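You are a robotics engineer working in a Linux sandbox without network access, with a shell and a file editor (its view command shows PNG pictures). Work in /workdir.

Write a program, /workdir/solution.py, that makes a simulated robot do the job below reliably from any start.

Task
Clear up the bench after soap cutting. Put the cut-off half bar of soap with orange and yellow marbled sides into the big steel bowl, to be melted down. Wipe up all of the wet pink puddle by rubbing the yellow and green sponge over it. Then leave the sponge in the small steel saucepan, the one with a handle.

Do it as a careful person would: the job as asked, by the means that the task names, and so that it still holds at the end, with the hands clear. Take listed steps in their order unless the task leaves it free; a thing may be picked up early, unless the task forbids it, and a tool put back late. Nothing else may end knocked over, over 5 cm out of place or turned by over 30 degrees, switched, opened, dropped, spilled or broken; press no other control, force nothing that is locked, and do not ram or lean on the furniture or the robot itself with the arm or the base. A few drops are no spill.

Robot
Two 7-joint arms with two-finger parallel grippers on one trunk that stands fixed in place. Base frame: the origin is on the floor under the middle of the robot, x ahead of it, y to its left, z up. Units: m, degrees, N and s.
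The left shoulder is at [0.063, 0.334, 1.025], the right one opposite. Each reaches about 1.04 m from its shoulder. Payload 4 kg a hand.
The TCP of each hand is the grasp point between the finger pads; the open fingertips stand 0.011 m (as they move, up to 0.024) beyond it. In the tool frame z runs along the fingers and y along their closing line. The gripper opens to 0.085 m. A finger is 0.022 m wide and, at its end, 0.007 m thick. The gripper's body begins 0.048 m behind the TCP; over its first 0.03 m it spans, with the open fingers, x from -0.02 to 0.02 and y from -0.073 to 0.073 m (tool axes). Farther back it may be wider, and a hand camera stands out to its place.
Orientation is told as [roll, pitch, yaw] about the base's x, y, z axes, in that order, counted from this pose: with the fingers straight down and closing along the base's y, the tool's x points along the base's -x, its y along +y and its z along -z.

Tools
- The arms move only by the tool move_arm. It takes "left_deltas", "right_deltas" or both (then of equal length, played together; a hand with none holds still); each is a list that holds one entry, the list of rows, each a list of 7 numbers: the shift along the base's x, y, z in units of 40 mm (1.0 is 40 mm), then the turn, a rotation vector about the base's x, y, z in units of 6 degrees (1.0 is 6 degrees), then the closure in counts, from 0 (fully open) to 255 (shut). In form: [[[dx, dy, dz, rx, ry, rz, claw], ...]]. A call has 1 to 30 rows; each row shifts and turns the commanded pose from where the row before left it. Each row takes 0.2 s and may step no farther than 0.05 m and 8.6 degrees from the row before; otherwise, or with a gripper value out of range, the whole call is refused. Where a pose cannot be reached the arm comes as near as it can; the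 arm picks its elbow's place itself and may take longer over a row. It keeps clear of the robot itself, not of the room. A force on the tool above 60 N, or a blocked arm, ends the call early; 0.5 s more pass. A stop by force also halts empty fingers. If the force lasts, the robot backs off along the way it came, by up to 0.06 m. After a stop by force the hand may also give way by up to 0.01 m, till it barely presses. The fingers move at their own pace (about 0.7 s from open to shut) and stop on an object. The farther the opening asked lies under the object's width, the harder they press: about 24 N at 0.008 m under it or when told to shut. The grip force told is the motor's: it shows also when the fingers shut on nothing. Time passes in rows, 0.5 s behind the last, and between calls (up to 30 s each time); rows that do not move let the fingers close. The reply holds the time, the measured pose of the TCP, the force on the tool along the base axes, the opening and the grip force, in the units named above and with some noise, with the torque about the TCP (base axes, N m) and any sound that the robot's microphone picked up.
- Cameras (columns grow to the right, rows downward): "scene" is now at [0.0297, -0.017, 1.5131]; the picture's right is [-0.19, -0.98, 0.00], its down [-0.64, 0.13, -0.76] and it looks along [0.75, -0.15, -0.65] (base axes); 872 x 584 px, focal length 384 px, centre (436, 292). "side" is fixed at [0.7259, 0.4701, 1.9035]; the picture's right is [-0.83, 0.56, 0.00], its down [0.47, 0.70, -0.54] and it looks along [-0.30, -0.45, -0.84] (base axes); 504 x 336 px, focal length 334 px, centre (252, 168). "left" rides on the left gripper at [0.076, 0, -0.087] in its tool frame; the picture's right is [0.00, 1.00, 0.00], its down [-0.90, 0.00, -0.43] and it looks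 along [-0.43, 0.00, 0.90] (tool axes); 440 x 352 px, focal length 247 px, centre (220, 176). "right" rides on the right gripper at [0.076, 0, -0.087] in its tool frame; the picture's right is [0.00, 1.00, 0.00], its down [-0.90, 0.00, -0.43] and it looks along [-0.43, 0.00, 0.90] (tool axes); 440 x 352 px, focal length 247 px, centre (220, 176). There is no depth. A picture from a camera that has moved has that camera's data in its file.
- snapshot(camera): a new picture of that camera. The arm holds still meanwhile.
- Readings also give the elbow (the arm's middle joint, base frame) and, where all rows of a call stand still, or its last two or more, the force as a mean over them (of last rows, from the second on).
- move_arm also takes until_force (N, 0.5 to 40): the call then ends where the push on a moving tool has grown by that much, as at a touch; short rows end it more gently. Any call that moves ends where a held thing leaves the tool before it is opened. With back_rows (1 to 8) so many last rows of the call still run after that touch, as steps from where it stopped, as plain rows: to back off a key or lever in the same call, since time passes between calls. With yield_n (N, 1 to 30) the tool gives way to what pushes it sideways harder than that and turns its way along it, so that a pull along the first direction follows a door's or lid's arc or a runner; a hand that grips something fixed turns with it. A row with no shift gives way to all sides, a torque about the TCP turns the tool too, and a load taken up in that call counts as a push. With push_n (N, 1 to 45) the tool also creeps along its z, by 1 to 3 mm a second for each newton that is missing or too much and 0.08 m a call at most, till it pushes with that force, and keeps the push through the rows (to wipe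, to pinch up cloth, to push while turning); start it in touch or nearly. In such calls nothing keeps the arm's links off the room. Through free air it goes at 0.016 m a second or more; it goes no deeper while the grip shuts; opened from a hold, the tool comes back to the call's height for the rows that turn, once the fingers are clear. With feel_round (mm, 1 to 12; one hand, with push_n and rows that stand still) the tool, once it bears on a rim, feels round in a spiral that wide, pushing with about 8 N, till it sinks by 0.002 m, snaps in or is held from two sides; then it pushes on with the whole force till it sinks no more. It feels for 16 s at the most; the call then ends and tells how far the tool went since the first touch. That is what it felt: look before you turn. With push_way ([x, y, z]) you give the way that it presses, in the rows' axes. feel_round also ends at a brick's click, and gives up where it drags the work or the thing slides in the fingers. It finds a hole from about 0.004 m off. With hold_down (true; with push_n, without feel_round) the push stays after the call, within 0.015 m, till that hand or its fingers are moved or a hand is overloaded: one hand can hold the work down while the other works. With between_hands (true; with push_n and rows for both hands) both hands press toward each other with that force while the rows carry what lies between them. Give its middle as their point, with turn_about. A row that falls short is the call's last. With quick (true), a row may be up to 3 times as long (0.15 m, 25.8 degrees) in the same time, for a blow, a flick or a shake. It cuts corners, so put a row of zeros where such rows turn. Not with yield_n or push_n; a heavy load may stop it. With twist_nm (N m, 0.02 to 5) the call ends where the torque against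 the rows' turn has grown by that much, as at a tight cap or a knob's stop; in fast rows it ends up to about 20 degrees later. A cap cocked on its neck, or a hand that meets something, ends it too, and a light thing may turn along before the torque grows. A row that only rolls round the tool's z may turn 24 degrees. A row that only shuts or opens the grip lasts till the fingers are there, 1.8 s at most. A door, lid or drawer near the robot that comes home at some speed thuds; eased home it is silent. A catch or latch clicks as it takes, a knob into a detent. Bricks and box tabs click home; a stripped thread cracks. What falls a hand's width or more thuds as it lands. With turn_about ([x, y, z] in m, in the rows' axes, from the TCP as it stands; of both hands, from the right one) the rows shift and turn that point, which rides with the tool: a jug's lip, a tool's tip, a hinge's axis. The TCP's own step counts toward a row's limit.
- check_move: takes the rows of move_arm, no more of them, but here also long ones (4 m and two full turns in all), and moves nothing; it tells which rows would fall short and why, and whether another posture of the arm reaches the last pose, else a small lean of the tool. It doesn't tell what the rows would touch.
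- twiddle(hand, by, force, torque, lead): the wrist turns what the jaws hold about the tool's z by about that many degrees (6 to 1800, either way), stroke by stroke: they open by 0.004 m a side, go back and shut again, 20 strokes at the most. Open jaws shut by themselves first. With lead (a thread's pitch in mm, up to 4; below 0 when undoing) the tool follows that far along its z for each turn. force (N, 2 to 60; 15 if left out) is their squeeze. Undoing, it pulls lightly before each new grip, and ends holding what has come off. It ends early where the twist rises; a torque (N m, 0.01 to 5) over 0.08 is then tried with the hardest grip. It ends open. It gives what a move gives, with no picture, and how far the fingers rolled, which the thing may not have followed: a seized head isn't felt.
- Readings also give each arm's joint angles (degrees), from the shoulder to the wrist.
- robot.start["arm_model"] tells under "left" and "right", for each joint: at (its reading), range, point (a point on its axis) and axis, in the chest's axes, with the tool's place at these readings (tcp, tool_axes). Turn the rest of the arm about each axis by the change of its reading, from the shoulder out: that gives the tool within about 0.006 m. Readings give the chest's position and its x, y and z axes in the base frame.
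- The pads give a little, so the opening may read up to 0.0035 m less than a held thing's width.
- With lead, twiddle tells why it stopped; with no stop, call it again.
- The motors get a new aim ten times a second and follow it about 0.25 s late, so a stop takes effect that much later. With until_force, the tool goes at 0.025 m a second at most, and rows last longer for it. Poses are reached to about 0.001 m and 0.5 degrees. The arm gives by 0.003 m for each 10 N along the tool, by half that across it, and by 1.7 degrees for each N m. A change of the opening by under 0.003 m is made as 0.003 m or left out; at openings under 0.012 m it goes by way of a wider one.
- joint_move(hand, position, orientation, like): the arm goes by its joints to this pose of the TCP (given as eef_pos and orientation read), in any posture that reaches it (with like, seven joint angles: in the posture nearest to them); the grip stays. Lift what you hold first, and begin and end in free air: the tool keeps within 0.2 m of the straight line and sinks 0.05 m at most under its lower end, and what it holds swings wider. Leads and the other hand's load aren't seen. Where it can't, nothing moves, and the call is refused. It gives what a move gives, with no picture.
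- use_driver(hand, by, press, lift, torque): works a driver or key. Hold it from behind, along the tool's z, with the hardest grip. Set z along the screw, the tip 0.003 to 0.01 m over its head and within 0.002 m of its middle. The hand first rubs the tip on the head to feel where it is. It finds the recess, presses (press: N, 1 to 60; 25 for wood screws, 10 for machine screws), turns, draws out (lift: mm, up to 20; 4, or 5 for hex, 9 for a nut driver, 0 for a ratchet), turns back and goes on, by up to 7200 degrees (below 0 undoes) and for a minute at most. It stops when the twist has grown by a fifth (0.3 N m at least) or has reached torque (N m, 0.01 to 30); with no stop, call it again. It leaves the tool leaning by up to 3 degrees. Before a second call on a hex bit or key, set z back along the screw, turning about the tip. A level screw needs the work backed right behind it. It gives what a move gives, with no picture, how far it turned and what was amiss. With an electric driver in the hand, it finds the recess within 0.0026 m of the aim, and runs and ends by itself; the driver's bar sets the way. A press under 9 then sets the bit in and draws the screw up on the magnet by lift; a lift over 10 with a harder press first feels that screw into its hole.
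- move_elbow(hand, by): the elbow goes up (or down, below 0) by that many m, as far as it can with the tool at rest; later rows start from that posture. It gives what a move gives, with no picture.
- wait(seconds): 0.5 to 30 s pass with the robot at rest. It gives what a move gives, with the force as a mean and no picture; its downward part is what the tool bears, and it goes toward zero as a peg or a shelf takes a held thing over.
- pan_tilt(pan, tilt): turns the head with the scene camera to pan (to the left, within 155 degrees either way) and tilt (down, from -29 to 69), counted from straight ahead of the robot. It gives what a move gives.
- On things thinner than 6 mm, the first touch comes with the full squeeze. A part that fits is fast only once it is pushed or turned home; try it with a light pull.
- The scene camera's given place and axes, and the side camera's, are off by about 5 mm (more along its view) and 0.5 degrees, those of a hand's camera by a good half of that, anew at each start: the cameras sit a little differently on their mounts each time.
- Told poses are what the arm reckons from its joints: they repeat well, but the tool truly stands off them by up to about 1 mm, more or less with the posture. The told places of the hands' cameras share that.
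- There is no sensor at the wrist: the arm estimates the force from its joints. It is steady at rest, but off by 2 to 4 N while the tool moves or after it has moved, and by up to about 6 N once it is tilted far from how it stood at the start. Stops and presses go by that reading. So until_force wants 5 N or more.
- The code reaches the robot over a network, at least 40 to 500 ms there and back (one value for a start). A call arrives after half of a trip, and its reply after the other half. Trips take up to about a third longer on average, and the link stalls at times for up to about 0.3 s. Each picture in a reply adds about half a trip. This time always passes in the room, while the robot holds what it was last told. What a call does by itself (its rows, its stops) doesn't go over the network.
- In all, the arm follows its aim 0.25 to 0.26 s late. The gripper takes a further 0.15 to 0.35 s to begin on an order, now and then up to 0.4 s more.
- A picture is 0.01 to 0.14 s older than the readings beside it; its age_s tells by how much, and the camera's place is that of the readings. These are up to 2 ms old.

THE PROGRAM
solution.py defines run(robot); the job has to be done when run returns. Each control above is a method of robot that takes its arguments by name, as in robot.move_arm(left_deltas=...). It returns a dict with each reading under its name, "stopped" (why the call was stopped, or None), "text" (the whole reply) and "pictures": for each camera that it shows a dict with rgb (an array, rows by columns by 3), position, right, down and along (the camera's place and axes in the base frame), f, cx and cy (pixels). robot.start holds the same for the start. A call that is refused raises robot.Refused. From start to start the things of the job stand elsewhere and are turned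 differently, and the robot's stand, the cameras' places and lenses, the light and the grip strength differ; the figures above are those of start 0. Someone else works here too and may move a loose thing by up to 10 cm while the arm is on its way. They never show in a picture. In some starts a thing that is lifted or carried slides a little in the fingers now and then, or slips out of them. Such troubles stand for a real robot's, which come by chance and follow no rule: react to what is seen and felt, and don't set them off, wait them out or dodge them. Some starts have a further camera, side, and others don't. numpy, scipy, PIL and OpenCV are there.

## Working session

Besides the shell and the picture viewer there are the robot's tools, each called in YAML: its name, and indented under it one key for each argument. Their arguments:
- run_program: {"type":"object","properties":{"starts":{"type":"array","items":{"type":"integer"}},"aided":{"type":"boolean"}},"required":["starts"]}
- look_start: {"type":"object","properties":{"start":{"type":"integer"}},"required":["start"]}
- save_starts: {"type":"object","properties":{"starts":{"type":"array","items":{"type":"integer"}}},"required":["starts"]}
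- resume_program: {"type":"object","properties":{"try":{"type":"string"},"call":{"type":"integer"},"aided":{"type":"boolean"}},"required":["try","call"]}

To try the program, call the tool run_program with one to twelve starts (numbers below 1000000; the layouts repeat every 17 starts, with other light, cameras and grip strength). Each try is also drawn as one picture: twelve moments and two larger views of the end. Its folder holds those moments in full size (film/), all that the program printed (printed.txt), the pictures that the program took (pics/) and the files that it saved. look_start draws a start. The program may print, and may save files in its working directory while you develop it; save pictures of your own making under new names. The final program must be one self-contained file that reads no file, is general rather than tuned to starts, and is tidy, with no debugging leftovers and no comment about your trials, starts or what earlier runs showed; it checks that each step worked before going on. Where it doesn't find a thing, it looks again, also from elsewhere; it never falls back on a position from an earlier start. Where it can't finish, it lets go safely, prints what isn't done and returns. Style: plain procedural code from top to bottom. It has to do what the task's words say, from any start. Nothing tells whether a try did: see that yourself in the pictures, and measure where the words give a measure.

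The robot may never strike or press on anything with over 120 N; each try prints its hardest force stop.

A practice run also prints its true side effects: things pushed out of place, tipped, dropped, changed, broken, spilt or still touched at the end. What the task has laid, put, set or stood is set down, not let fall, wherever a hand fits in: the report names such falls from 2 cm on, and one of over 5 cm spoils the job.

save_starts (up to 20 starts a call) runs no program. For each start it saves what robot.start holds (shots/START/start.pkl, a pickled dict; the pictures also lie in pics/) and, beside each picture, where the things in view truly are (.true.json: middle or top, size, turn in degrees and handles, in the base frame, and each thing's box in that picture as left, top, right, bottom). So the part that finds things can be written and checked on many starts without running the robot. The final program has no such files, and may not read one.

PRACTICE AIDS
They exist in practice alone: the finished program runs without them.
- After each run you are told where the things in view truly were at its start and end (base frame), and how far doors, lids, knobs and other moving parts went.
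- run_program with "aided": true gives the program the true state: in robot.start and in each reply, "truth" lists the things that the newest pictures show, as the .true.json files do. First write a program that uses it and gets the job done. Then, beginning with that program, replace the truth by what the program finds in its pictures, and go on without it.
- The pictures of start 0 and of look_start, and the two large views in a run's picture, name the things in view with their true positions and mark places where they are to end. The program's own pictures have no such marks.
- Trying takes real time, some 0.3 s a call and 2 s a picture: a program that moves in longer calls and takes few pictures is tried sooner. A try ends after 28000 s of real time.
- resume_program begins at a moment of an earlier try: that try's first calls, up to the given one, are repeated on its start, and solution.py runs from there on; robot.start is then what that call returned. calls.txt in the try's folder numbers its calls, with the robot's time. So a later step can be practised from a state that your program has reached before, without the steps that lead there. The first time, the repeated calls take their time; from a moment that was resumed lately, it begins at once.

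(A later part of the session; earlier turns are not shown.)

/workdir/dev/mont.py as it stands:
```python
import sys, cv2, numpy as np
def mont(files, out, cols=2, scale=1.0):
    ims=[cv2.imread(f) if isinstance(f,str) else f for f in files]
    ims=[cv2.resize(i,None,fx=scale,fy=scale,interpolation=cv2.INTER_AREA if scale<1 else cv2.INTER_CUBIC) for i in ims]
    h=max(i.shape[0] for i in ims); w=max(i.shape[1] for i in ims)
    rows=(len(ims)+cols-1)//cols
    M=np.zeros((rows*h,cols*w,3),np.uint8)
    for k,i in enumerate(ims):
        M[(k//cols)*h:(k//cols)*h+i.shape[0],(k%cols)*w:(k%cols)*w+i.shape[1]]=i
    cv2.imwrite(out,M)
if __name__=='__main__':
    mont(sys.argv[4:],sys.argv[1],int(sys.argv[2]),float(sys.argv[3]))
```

View /workdir/dev/m1.png

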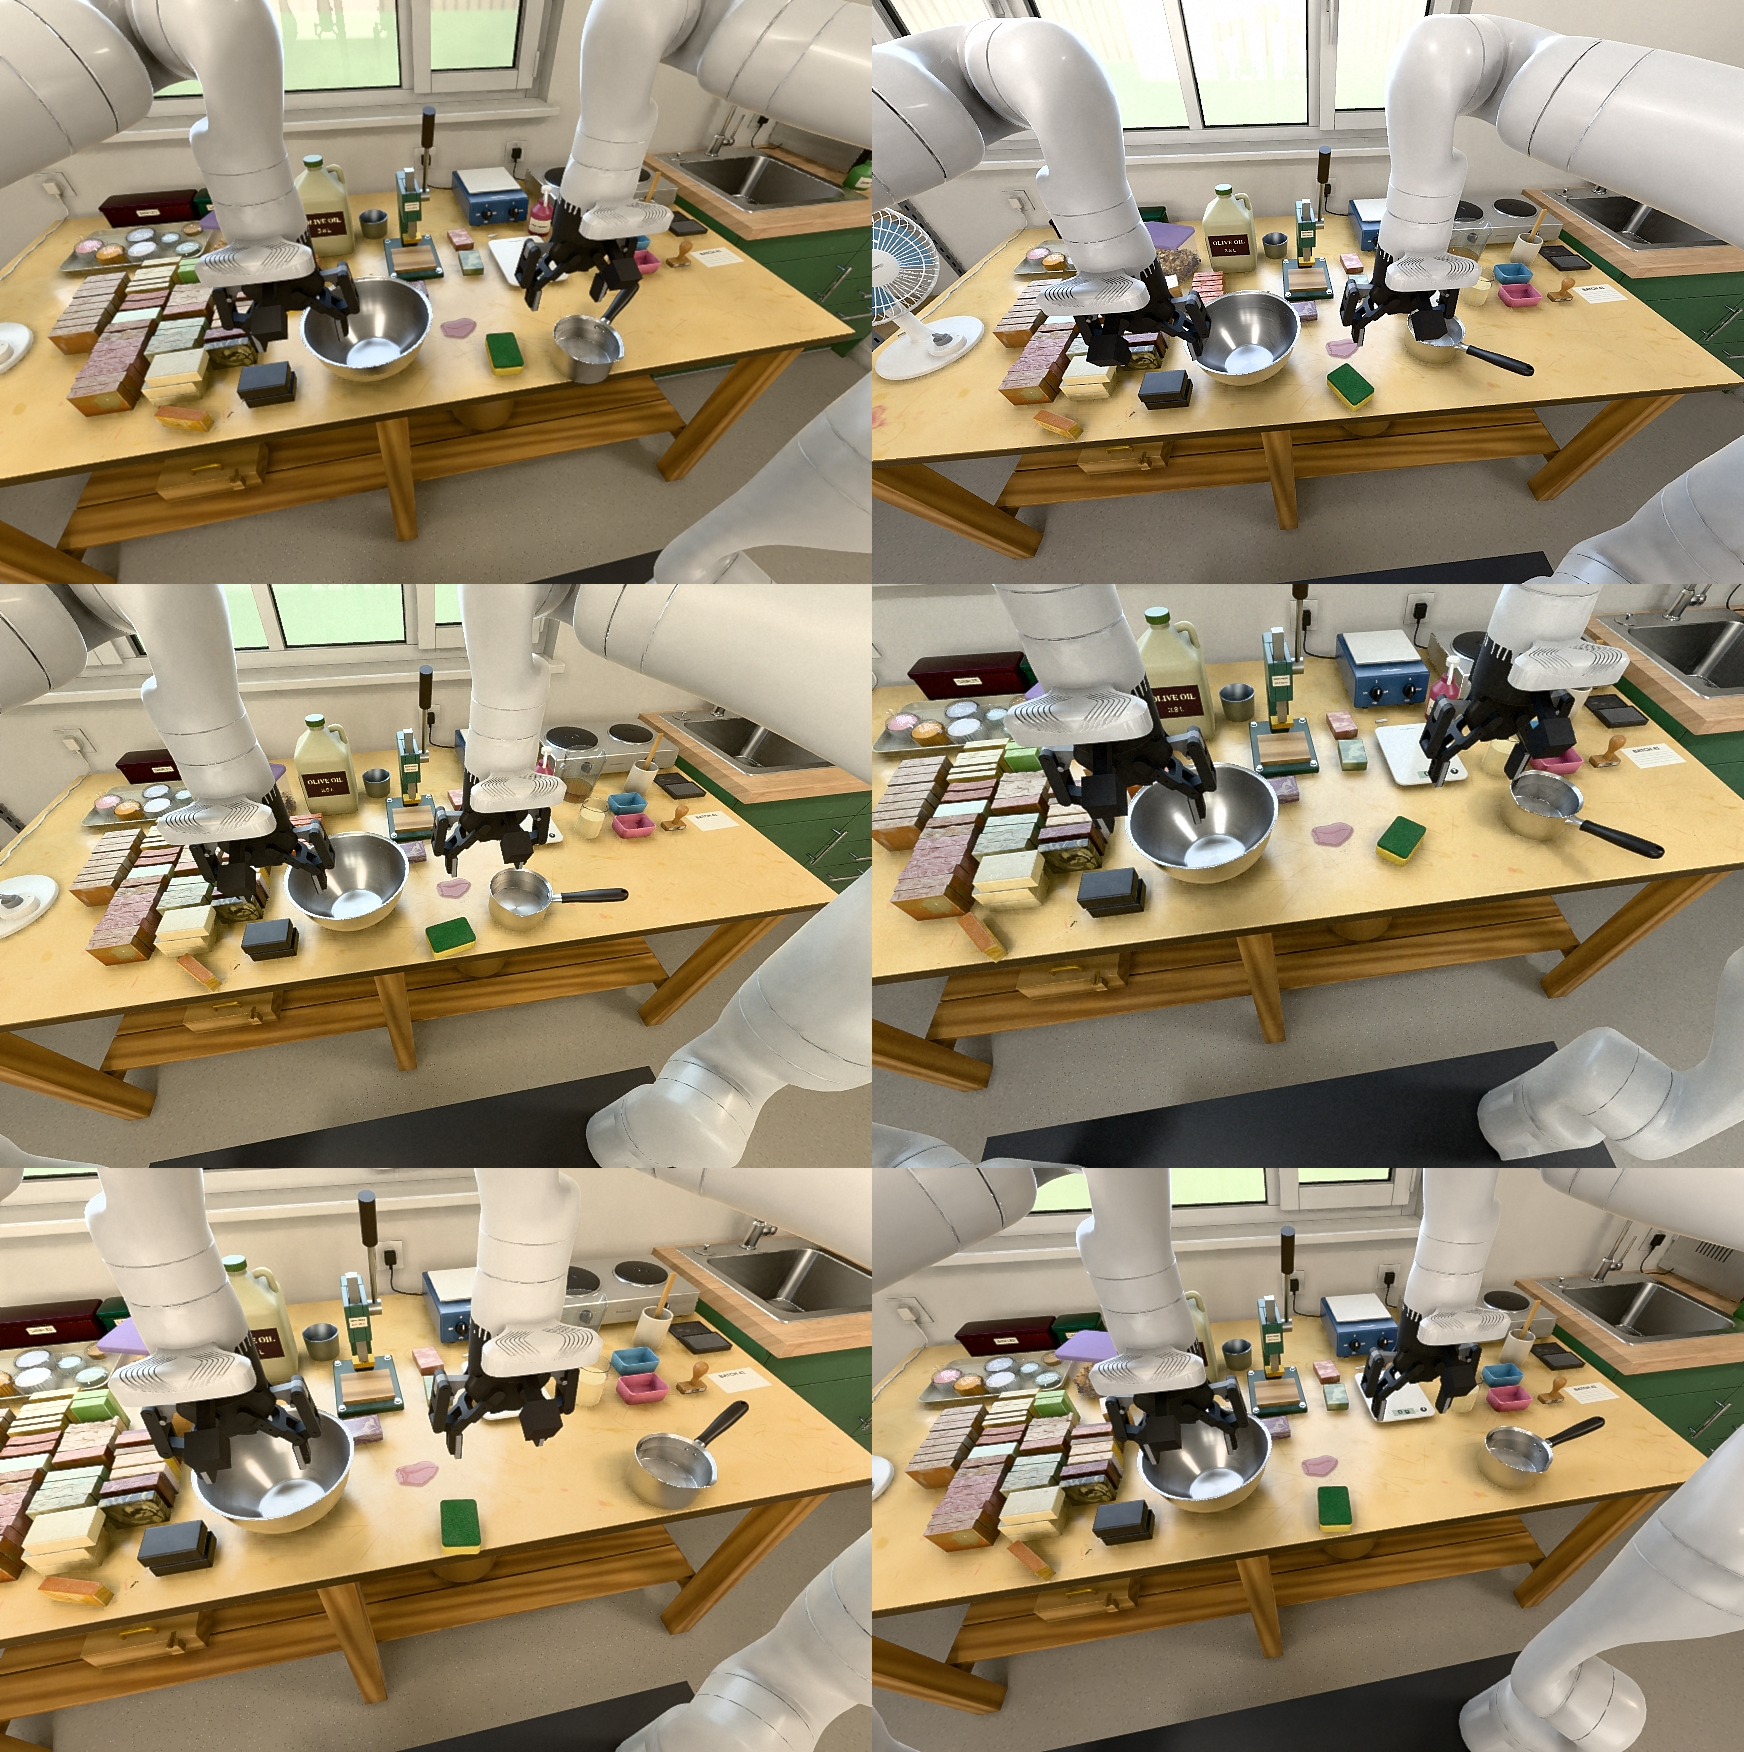

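View /workdir/dev/m2.png

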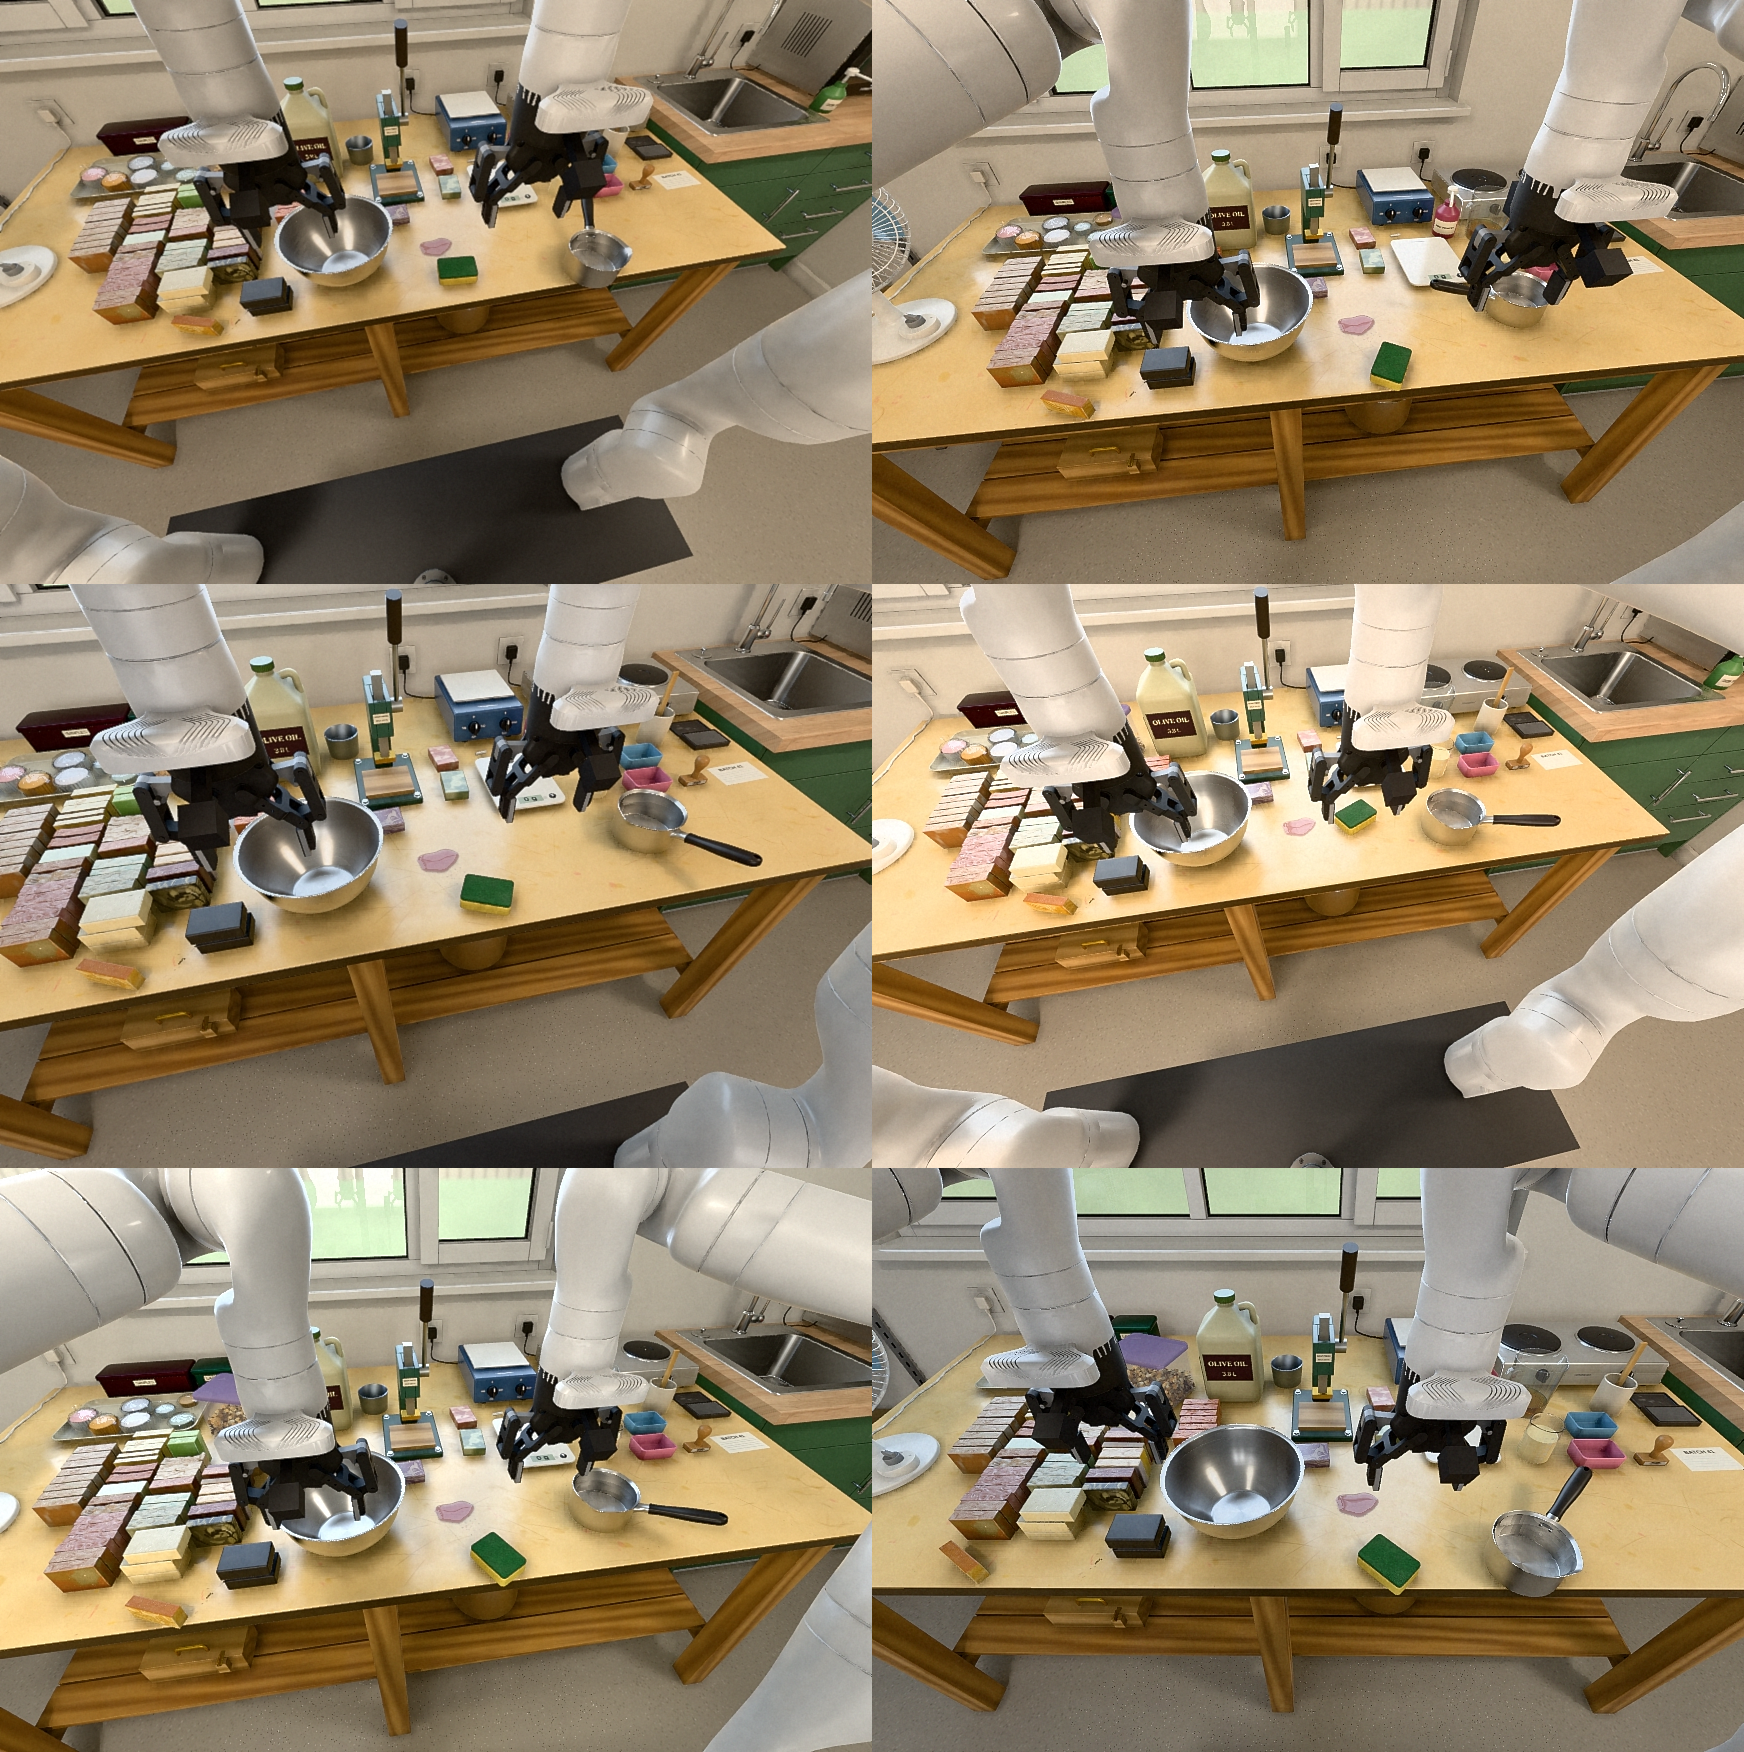

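View /workdir/dev/m3.png

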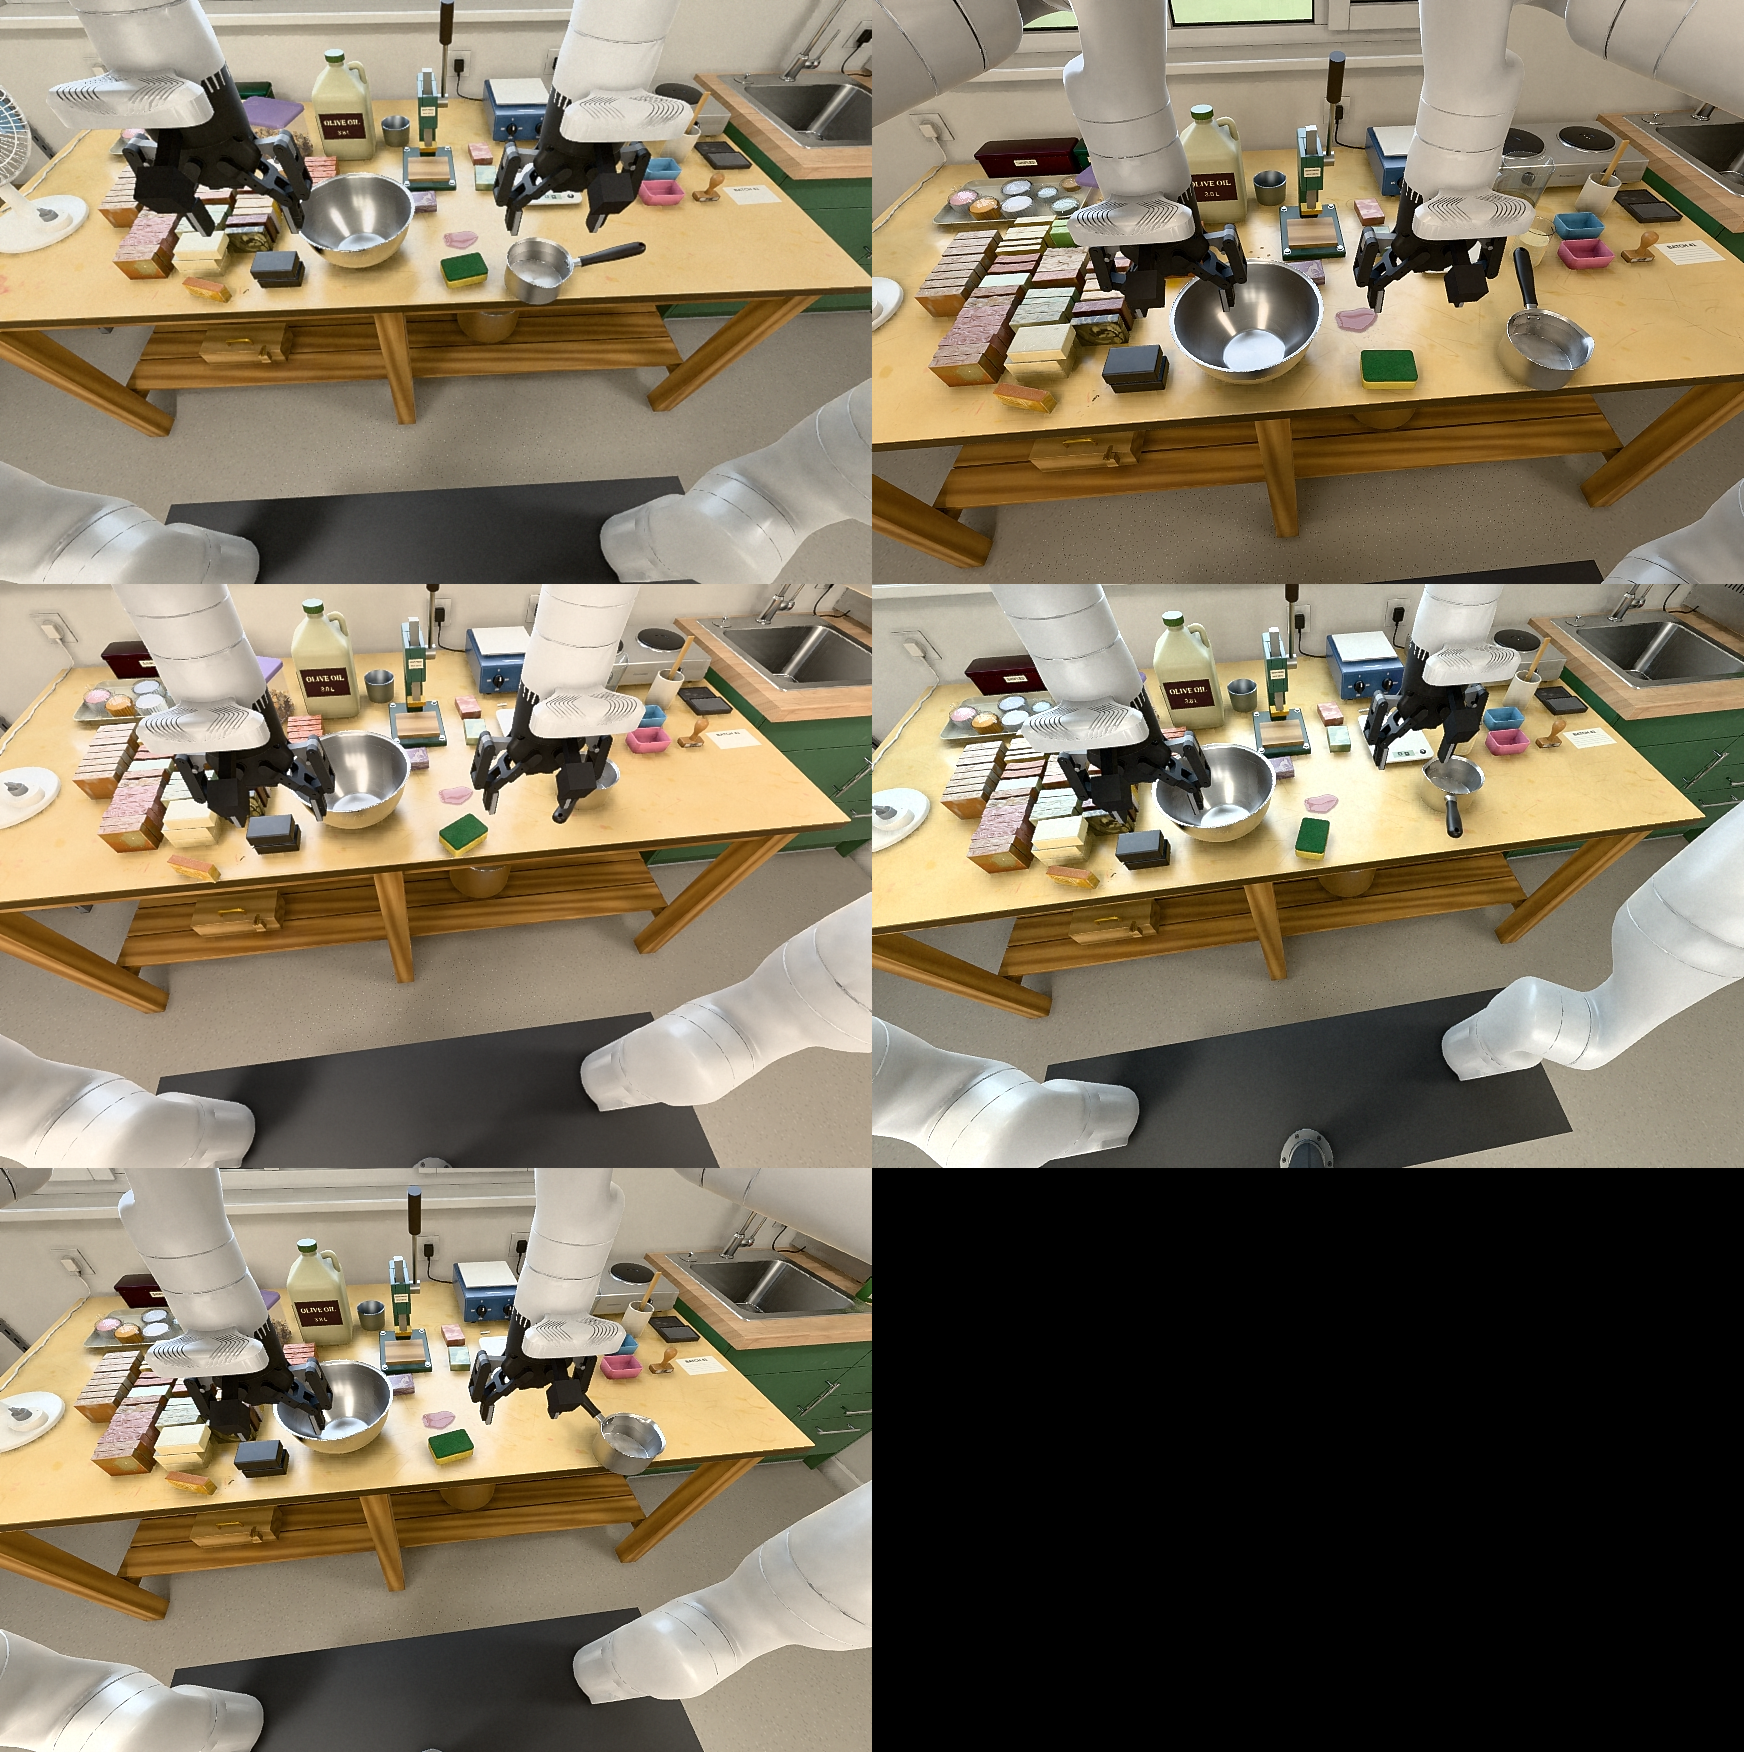

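```bash
cd /workdir; cat > dev/lib0.py <<'E'
import pickle
import numpy as np
from scipy.spatial.transform import Rotation as Rot

S = {}
LOG = []
def keep(r, tag=''):
    for k, v in r.items():
        if k not in ('pictures', 'text'):
            S[k] = v
    LOG.append((tag, {k: v for k, v in r.items()}))
    return r
def pose(h):
    return np.array(S[h + '_eef_pos']), Rot.from_euler('xyz', S[h + '_orientation'], degrees=True)
def rows_to(h, p, R, claw, step=0.04, turn=8.0, n=None):
    p0, R0 = pose(h)
    d = np.asarray(p) - p0
    rv = np.degrees((R * R0.inv()).as_rotvec())
    if n is None:
        n = int(max(1, np.ceil(np.linalg.norm(d) / step), np.ceil(np.linalg.norm(rv) / turn)))
    return [list(d / n / 0.04) + list(rv / n / 6) + [claw]] * n
def Y(yaw, pitch=0):
    return Rot.from_euler('xyz', [0, pitch, yaw], degrees=True)
def go(robot, h, p, R, claw, step=0.04, **kw):
    rows = rows_to(h, p, R, claw, step)
    while rows:
        r = keep(robot.move_arm(**{h + '_deltas': [[[float(a) for a in x] for x in rows[:30]]]}, **kw), 'go')
        rows = rows[30:]
        if r['stopped']:
            print('STOPPED', r['stopped'])
            break
    print('go', h, np.round(p, 3), '->', r[h + '_eef_pos'], r[h + '_orientation'], 'F', r[h + '_contact_force'], 'w', r[h + '_width'], r[h + '_finger_force'], 't', r['t'], list(r['pictures']), r[h + '_joint angles'])
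    return r
def snap(robot, cam, tag=''):
    return keep(robot.snapshot(camera=cam), 'snap' + tag)
def thing(name):
    for tag, r in reversed(LOG):
        tr = r.get('truth')
        if not tr: continue
        for t in (tr if isinstance(tr, list) else tr['things']):
            if name in t['name']:
                return t
def save():
    pickle.dump(LOG, open('log.pkl', 'wb'))
E
cat dev/lib0.py > solution.py; cat >> solution.py <<'E'

def run(robot):
    keep(robot.start)
    print(robot.start['truth'])
    soap = np.array(thing('marbled')['centre']); bowl = np.array(thing('bowl')['centre']); sp = np.array(thing('sponge')['centre']); pan = np.array([0.497, -0.434, 0.9])
    r = go(robot, 'left', [0.25, 0.55, 1.2], Y(0), 0)
    print(r['text'])
    go(robot, 'right', [0.25, -0.55, 1.2], Y(0), 0)
    r = snap(robot, 'scene')
    print(r['text'])
    go(robot, 'left', [soap[0] + 0.02, soap[1], 1.08], Y(0), 0)
    snap(robot, 'left')
    go(robot, 'left', [soap[0] + 0.02, soap[1], 0.98], Y(0), 0)
    snap(robot, 'left')
    go(robot, 'left', [soap[0], soap[1], 0.98], Y(-20), 0)
    go(robot, 'left', [soap[0], soap[1], 0.98], Y(70), 0)
    snap(robot, 'left')
    go(robot, 'left', [soap[0], soap[1], 1.1], Y(0), 0)
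    go(robot, 'left', [bowl[0], bowl[1], 1.15], Y(0), 0)
    snap(robot, 'left')
    go(robot, 'left', [0.25, 0.55, 1.2], Y(0), 0)
    go(robot, 'right', [sp[0] + 0.03, sp[1], 1.08], Y(0), 0)
    snap(robot, 'right')
    go(robot, 'right', [sp[0] + 0.08, sp[1] + 0.08, 1.0], Y(0), 0)
    snap(robot, 'right')
    go(robot, 'right', [pan[0] + 0.03, pan[1], 1.08], Y(0), 0)
    snap(robot, 'right')
    save()
E
```

```text
(no output)
```

run_program:
  starts: [0]
  aided: true

```text
start 0: the program ran to its end; ended at 36 s after 20 calls; force stops 0; side effects: sponge was laid on the spill, not wiped over it; picture: runs/002_start0/film.png
truly, at the start (base frame, m): marbled soap half bar middle [0.496, 0.359, 0.879], turned -90.0 degrees; steel mixing bowl middle [0.593, 0.007, 0.922], turned 178.0 degrees; sponge middle [0.534, -0.271, 0.876]; milk pan middle [0.536, -0.498, 0.909], turned -56.0 degrees; tar soap bar middle [0.54, 0.217, 0.9], turned -90.0 degrees; tar soap bar middle [0.536, 0.211, 0.873], turned -90.0 degrees; plain soap bar middle [0.579, 0.373, 0.929], turned -90.0 degrees; charcoal soap bar middle [0.63, 0.299, 0.893], turned -90.0 degrees
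truly, at the end (base frame, m): marbled soap half bar middle [0.496, 0.359, 0.879], turned -90.0 degrees; steel mixing bowl middle [0.593, 0.007, 0.922], turned 178.0 degrees; sponge middle [0.534, -0.271, 0.876]; milk pan middle [0.536, -0.498, 0.909], turned -56.0 degrees; kitchen scale tare button middle [0.774, -0.505, 0.879], slid to -0.0 (shut 0.0, open 0.002); batter beaker middle [0.795, -0.62, 0.907], turned -90.0 degrees; kitchen scale middle [0.86, -0.45, 0.869], turned -90.0 degrees; fresh juniper soap bar middle [0.875, -0.29, 0.872], turned -5.0 degrees; clay soap bar middle [0.558, 0.514, 0.893], turned -90.0 degrees; clay soap bar middle [0.58, 0.514, 0.893], turned -90.0 degrees
truly, parts that move: press lever turns from 0 (shut) to 90 (open) degrees: -0 at the start, -0 to -0 on the way, -0 at the end; press ram slides from 0 (shut) to 38 (open) mm: -0 at the start, -0 to -0 on the way, -0 at the end; kitchen scale tare button slides from 0 (shut) to 2 (open) mm: -0 at the start, -0 to -0 on the way, -0 at the end
4.0, 117.6, 175.4]
left_elbow: [-0.0241, 0.5719, 1.3591]
left hand out of reach, approached as far as the arm can: row 13 (row 13: joint 6, 7 at its end (1 is at the shoulder); short by 0.008 m and 0.0 degrees)
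right_eef_pos: [0.3731, -0.2673, 1.176]
right_orientation: [-0.1, 0.0, 0.0]
right_contact_force: [-0.3, 0.5, -0.8]
right_moment: [0.03, -0.08, -0.04]
right_width: 0.0851
right_finger_force: 0.0
right_joint angles: [111.2, -16.1, 78.4, 83.3, 16.0, 99.7, 149.6]
right_elbow: [0.1099, -0.429, 1.4311]
left joints allow a turn about the tool's z of: [0.0, -360.0]
chest position: [-0.0001, 0.0, 1.0248]
chest axes: [[1.0, 0.0, 0.0], [0.0, 1.0, 0.0], [0.0, 0.0, 1.0]]
head pan, tilt: [-11.2, 40.4]
go right [ 0.25 -0.55  1.2 ] -> [0.2518, -0.5439, 1.1984] [0.2, -0.1, 0.0] F [-0.3, 1.9, -1.1] w 0.0851 0.1 t 6.2 [] [69.0, -38.1, 53.8, 82.5, 34.1, 117.5, 175.5]
taken
go left [0.516 0.359 1.08 ] -> [0.5167, 0.3581, 1.0791] [0.0, 0.0, 0.0] F [-0.4, 1.0, 0.4] w 0.0851 0.0 t 9.5 [] [132.7, -38.0, 99.2, 77.2, 37.6, 94.5, 152.3]
go left [0.516 0.359 0.98 ] -> [0.5153, 0.3596, 0.98] [0.0, 0.0, 0.0] F [-0.9, 0.8, 0.3] w 0.0851 0.1 t 11.7 [] [131.5, -43.1, 102.6, 91.1, 42.5, 80.6, 147.0]
go left [0.496 0.359 0.98 ] -> [0.4966, 0.3591, 0.9804] [-0.1, -0.3, -19.8] F [0.2, -0.9, -0.7] w 0.0851 0.1 t 13.7 [] [127.9, -45.3, 95.3, 95.0, 45.6, 82.3, 162.1]
go left [0.496 0.359 0.98 ] -> [0.4966, 0.3584, 0.9814] [0.2, -0.2, 70.0] F [0.0, -0.6, 0.5] w 0.0851 0.0 t 16.9 [] [135.0, -30.9, 119.9, 94.3, 28.2, 71.5, 89.2]
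go left [0.496 0.359 1.1  ] -> [0.4955, 0.3603, 1.1] [-0.1, 0.2, -0.3] F [0.6, 0.3, -0.8] w 0.0851 0.1 t 20.1 [] [129.2, -35.5, 96.2, 77.7, 35.4, 96.5, 153.3]
go left [0.593 0.007 1.15 ] -> [0.5584, 0.1303, 1.1321] [0.1, 0.2, 0.3] F [-0.9, 0.0, -0.4] w 0.0851 0.1 t 22.6 [] [175.5, -46.6, 100.5, 46.5, 50.4, 112.4, 133.8]
go left [0.25 0.55 1.2 ] -> [0.2544, 0.5455, 1.1969] [-0.3, -0.2, -0.1] F [0.0, 0.3, 0.6] w 0.0851 0.1 t 27.0 [] [69.6, -38.4, 54.2, 82.4, 34.3, 117.4, 175.6]
go right [ 0.564 -0.271  1.08 ] -> [0.564, -0.2706, 1.0798] [-0.2, 0.3, 0.0] F [0.8, 1.4, -0.7] w 0.0851 0.1 t 30.1 [] [152.2, -41.5, 107.2, 65.6, 39.7, 97.9, 146.5]
go right [ 0.614 -0.191  1.   ] -> [0.6139, -0.1908, 0.9995] [0.2, -0.3, 0.0] F [1.5, 0.8, -0.9] w 0.0851 0.1 t 32.5 [] [165.4, -50.6, 113.2, 62.3, 45.2, 91.1, 140.1]
go right [ 0.527 -0.434  1.08 ] -> [0.5271, -0.4345, 1.0804] [0.0, -0.1, 0.1] F [-0.2, 1.4, -0.3] w 0.0851 0.1 t 35.5 [] [127.1, -40.1, 100.9, 72.6, 39.6, 96.4, 162.3]
```

```bash
cd /workdir; ls -R runs/002_start0 | head -50; head -c 5000 runs/002_start0/printed.txt; cat runs/002_start0/calls.txt
```

```text
runs/002_start0:
calls.txt
film
film.png
log.pkl
pics
printed.txt
solution.py

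runs/002_start0/film:
00_0s.png
01_6s.png
02_6s.png
03_7s.png
04_12s.png
05_17s.png
06_17s.png
07_23s.png
08_30s.png
09_35s.png
10_35s.png
11_36s.png

runs/002_start0/pics:
000_left.json
000_left.png
000_right.json
000_right.png
000_scene.json
000_scene.png
000_side.json
000_side.png
004_scene.json
004_scene.png
006_left.json
006_left.png
009_left.json
009_left.png
013_left.json
013_left.png
017_left.json
017_left.png
021_right.json
021_right.png
023_right.json
023_right.png
026_right.json
026_right.png
[{'name': 'marbled soap half bar', 'centre': [0.496, 0.359, 0.879], 'size': [0.094, 0.051, 0.039], 'yaw': -90.0, 'tilt': 0, 'foot_top_z': [0.86, 0.899]}, {'name': 'steel mixing bowl', 'centre': [0.593, 0.007, 0.922], 'size': [0.26, 0.256, 0.125], 'yaw': 178.0, 'tilt': 0, 'foot_top_z': [0.86, 0.985]}, {'name': 'sponge', 'centre': [0.534, -0.271, 0.876], 'corners': [[0.582, -0.246, 0.863], [0.492, -0.237, 0.863], [0.486, -0.296, 0.863], [0.575, -0.305, 0.877]], 'top_z': 0.892}, {'name': 'milk pan', 'centre': [0.536, -0.498, 0.909], 'size': [0.288, 0.145, 0.098], 'yaw': -56.0, 'tilt': 0, 'foot_top_z': [0.86, 0.958], 'handles': [[0.586, -0.567, 0.936]]}, {'name': 'tar soap bar', 'centre': [0.54, 0.217, 0.9], 'size': [0.089, 0.06, 0.027], 'yaw': -90.0, 'tilt': 0, 'foot_top_z': [0.887, 0.914]}, {'name': 'tar soap bar', 'centre': [0.536, 0.211, 0.873], 'size': [0.088, 0.058, 0.027], 'yaw': -90.0, 'tilt': 0, 'foot_top_z': [0.86, 0.887]}, {'name': 'plain soap bar', 'centre': [0.579, 0.373, 0.929], 'size': [0.09, 0.06, 0.027], 'yaw': -90.0, 'tilt': 0, 'foot_top_z': [0.916, 0.942]}, {'name': 'charcoal soap bar', 'centre': [0.63, 0.299, 0.893], 'size': [0.089, 0.019, 0.067], 'yaw': -90.0, 'tilt': 0, 'foot_top_z': [0.86, 0.927]}]
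go left [0.25 0.55 1.2 ] -> [0.2516, 0.5432, 1.1976] [-0.2, 0.1, -0.1] F [0.6, -1.0, 0.3] w 0.0851 0.1 t 3.7 [] [69.1, -38.2, 53.8, 82.7, 34.0, 117.6, 175.4]
t: 3.7
left_eef_pos: [0.2516, 0.5432, 1.1976]
left_orientation: [-0.2, 0.1, -0.1]
left_contact_force: [0.6, -1.0, 0.3]
left_moment: [0.17, 0.18, -0.07]
left_width: 0.0851
left_finger_force: 0.1
left_joint angles: [69.1, -38.2, 53.8, 82.7, 34.0, 117.6, 175.4]
left_elbow: [-0.0241, 0.5719, 1.3591]
left hand out of reach, approached as far as the arm can: row 13 (row 13: joint 6, 7 at its end (1 is at the shoulder); short by 0.008 m and 0.0 degrees)
right_eef_pos: [0.3731, -0.2673, 1.176]
right_orientation: [-0.1, 0.0, 0.0]
right_contact_force: [-0.3, 0.5, -0.8]
right_moment: [0.03, -0.08, -0.04]
right_width: 0.0851
right_finger_force: 0.0
right_joint angles: [111.2, -16.1, 78.4, 83.3, 16.0, 99.7, 149.6]
right_elbow: [0.1099, -0.429, 1.4311]
left joints allow a turn about the tool's z of: [0.0, -360.0]
chest position: [-0.0001, 0.0, 1.0248]
chest axes: [[1.0, 0.0, 0.0], [0.0, 1.0, 0.0], [0.0, 0.0, 1.0]]
head pan, tilt: [-11.2, 40.4]
go right [ 0.25 -0.55  1.2 ] -> [0.2518, -0.5439, 1.1984] [0.2, -0.1, 0.0] F [-0.3, 1.9, -1.1] w 0.0851 0.1 t 6.2 [] [69.0, -38.1, 53.8, 82.5, 34.1, 117.5, 175.5]
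taken
go left [0.516 0.359 1.08 ] -> [0.5167, 0.3581, 1.0791] [0.0, 0.0, 0.0] F [-0.4, 1.0, 0.4] w 0.0851 0.0 t 9.5 [] [132.7, -38.0, 99.2, 77.2, 37.6, 94.5, 152.3]
go left [0.516 0.359 0.98 ] -> [0.5153, 0.3596, 0.98] [0.0, 0.0, 0.0] F [-0.9, 0.8, 0.3] w 0.0851 0.1 t 11.7 [] [131.5, -43.1, 102.6, 91.1, 42.5, 80.6, 147.0]
go left [0.496 0.359 0.98 ] -> [0.4966, 0.3591, 0.9804] [-0.1, -0.3, -19.8] F [0.2, -0.9, -0.7] w 0.0851 0.1 t 13.7 [] [127.9, -45.3, 95.3, 95.0, 45.6, 82.3, 162.1]
go left [0.496 0.359 0.98 ] -> [0.4966, 0.3584, 0.9814] [0.2, -0.2, 70.0] F [0.0, -0.6, 0.5] w 0.0851 0.0 t 16.9 [] [135.0, -30.9, 119.9, 94.3, 28.2, 71.5, 89.2]
go left [0.496 0.359 1.1  ] -> [0.4955, 0.3603, 1.1] [-0.1, 0.2, -0.3] F [0.6, 0.3, -0.8] w 0.0851 0.1 t 20.1 [] [129.2, -35.5, 96.2, 77.7, 35.4, 96.5, 153.3]
go left [0.593 0.007 1.15 ] -> [0.5584, 0.1303, 1.1321] [0.1, 0.2, 0.3] F [-0.9, 0.0, -0.4] w 0.0851 0.1 t 22.6 [] [175.5, -46.6, 100.5, 46.5, 50.4, 112.4, 133.8]
go left [0.25 0.55 1.2 ] -> [0.2544, 0.5455, 1.1969] [-0.3, -0.2, -0.1] F [0.0, 0.3, 0.6] w 0.0851 0.1 t 27.0 [] [69.6, -38.4, 54.2, 82.4, 34.3, 117.4, 175.6]
go right [ 0.564 -0.271  1.08 ] -> [0.564, -0.2706, 1.0798] [-0.2, 0.3, 0.0] F [0.8, 1.4, -0.7] w 0.0851 0.1 t 30.1 [] [152.2, -41.5, 107.2, 65.6, 39.7, 97.9, 146.5]
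go right [ 0.614 -0.191  1.   ] -> [0.6139, -0.1908, 0.9995] [0.2, -0.3, 0.0] F [1.5, 0.8, -0.9] w 0.0851 0.1 t 32.5 [] [165.4, -50.6, 113.2, 62.3, 45.2, 91.1, 140.1]
go right [ 0.527 -0.434  1.08 ] -> [0.5271, -0.4345, 1.0804] [0.0, -0.1, 0.1] F [-0.2, 1.4, -0.3] w 0.0851 0.1 t 35.5 [] [127.1, -40.1, 100.9, 72.6, 39.6, 96.4, 162.3]
1 3.7 s move_arm
2 6.2 s move_arm
3 6.5 s snapshot
4 9.5 s move_arm
5 10.0 s snapshot
6 11.7 s move_arm
7 12.0 s snapshot
8 13.7 s move_arm
9 16.9 s move_arm
10 17.3 s snapshot
11 20.1 s move_arm
12 22.6 s move_arm
13 23.0 s snapshot
14 27.0 s move_arm
15 30.1 s move_arm
16 30.4 s snapshot
17 32.5 s move_arm
18 32.9 s snapshot
19 35.5 s move_arm
20 35.8 s snapshot
```

```bash
cd /workdir; python3 dev/mont.py dev/m1.png 2 1.8 runs/002_start0/pics/{006_left,009_left,013_left,017_left,021_right,023_right}.png;  python3 dev/mont.py dev/m2.png 1 1.8 runs/002_start0/pics/004_scene.png;
```

```text
(no output)
```

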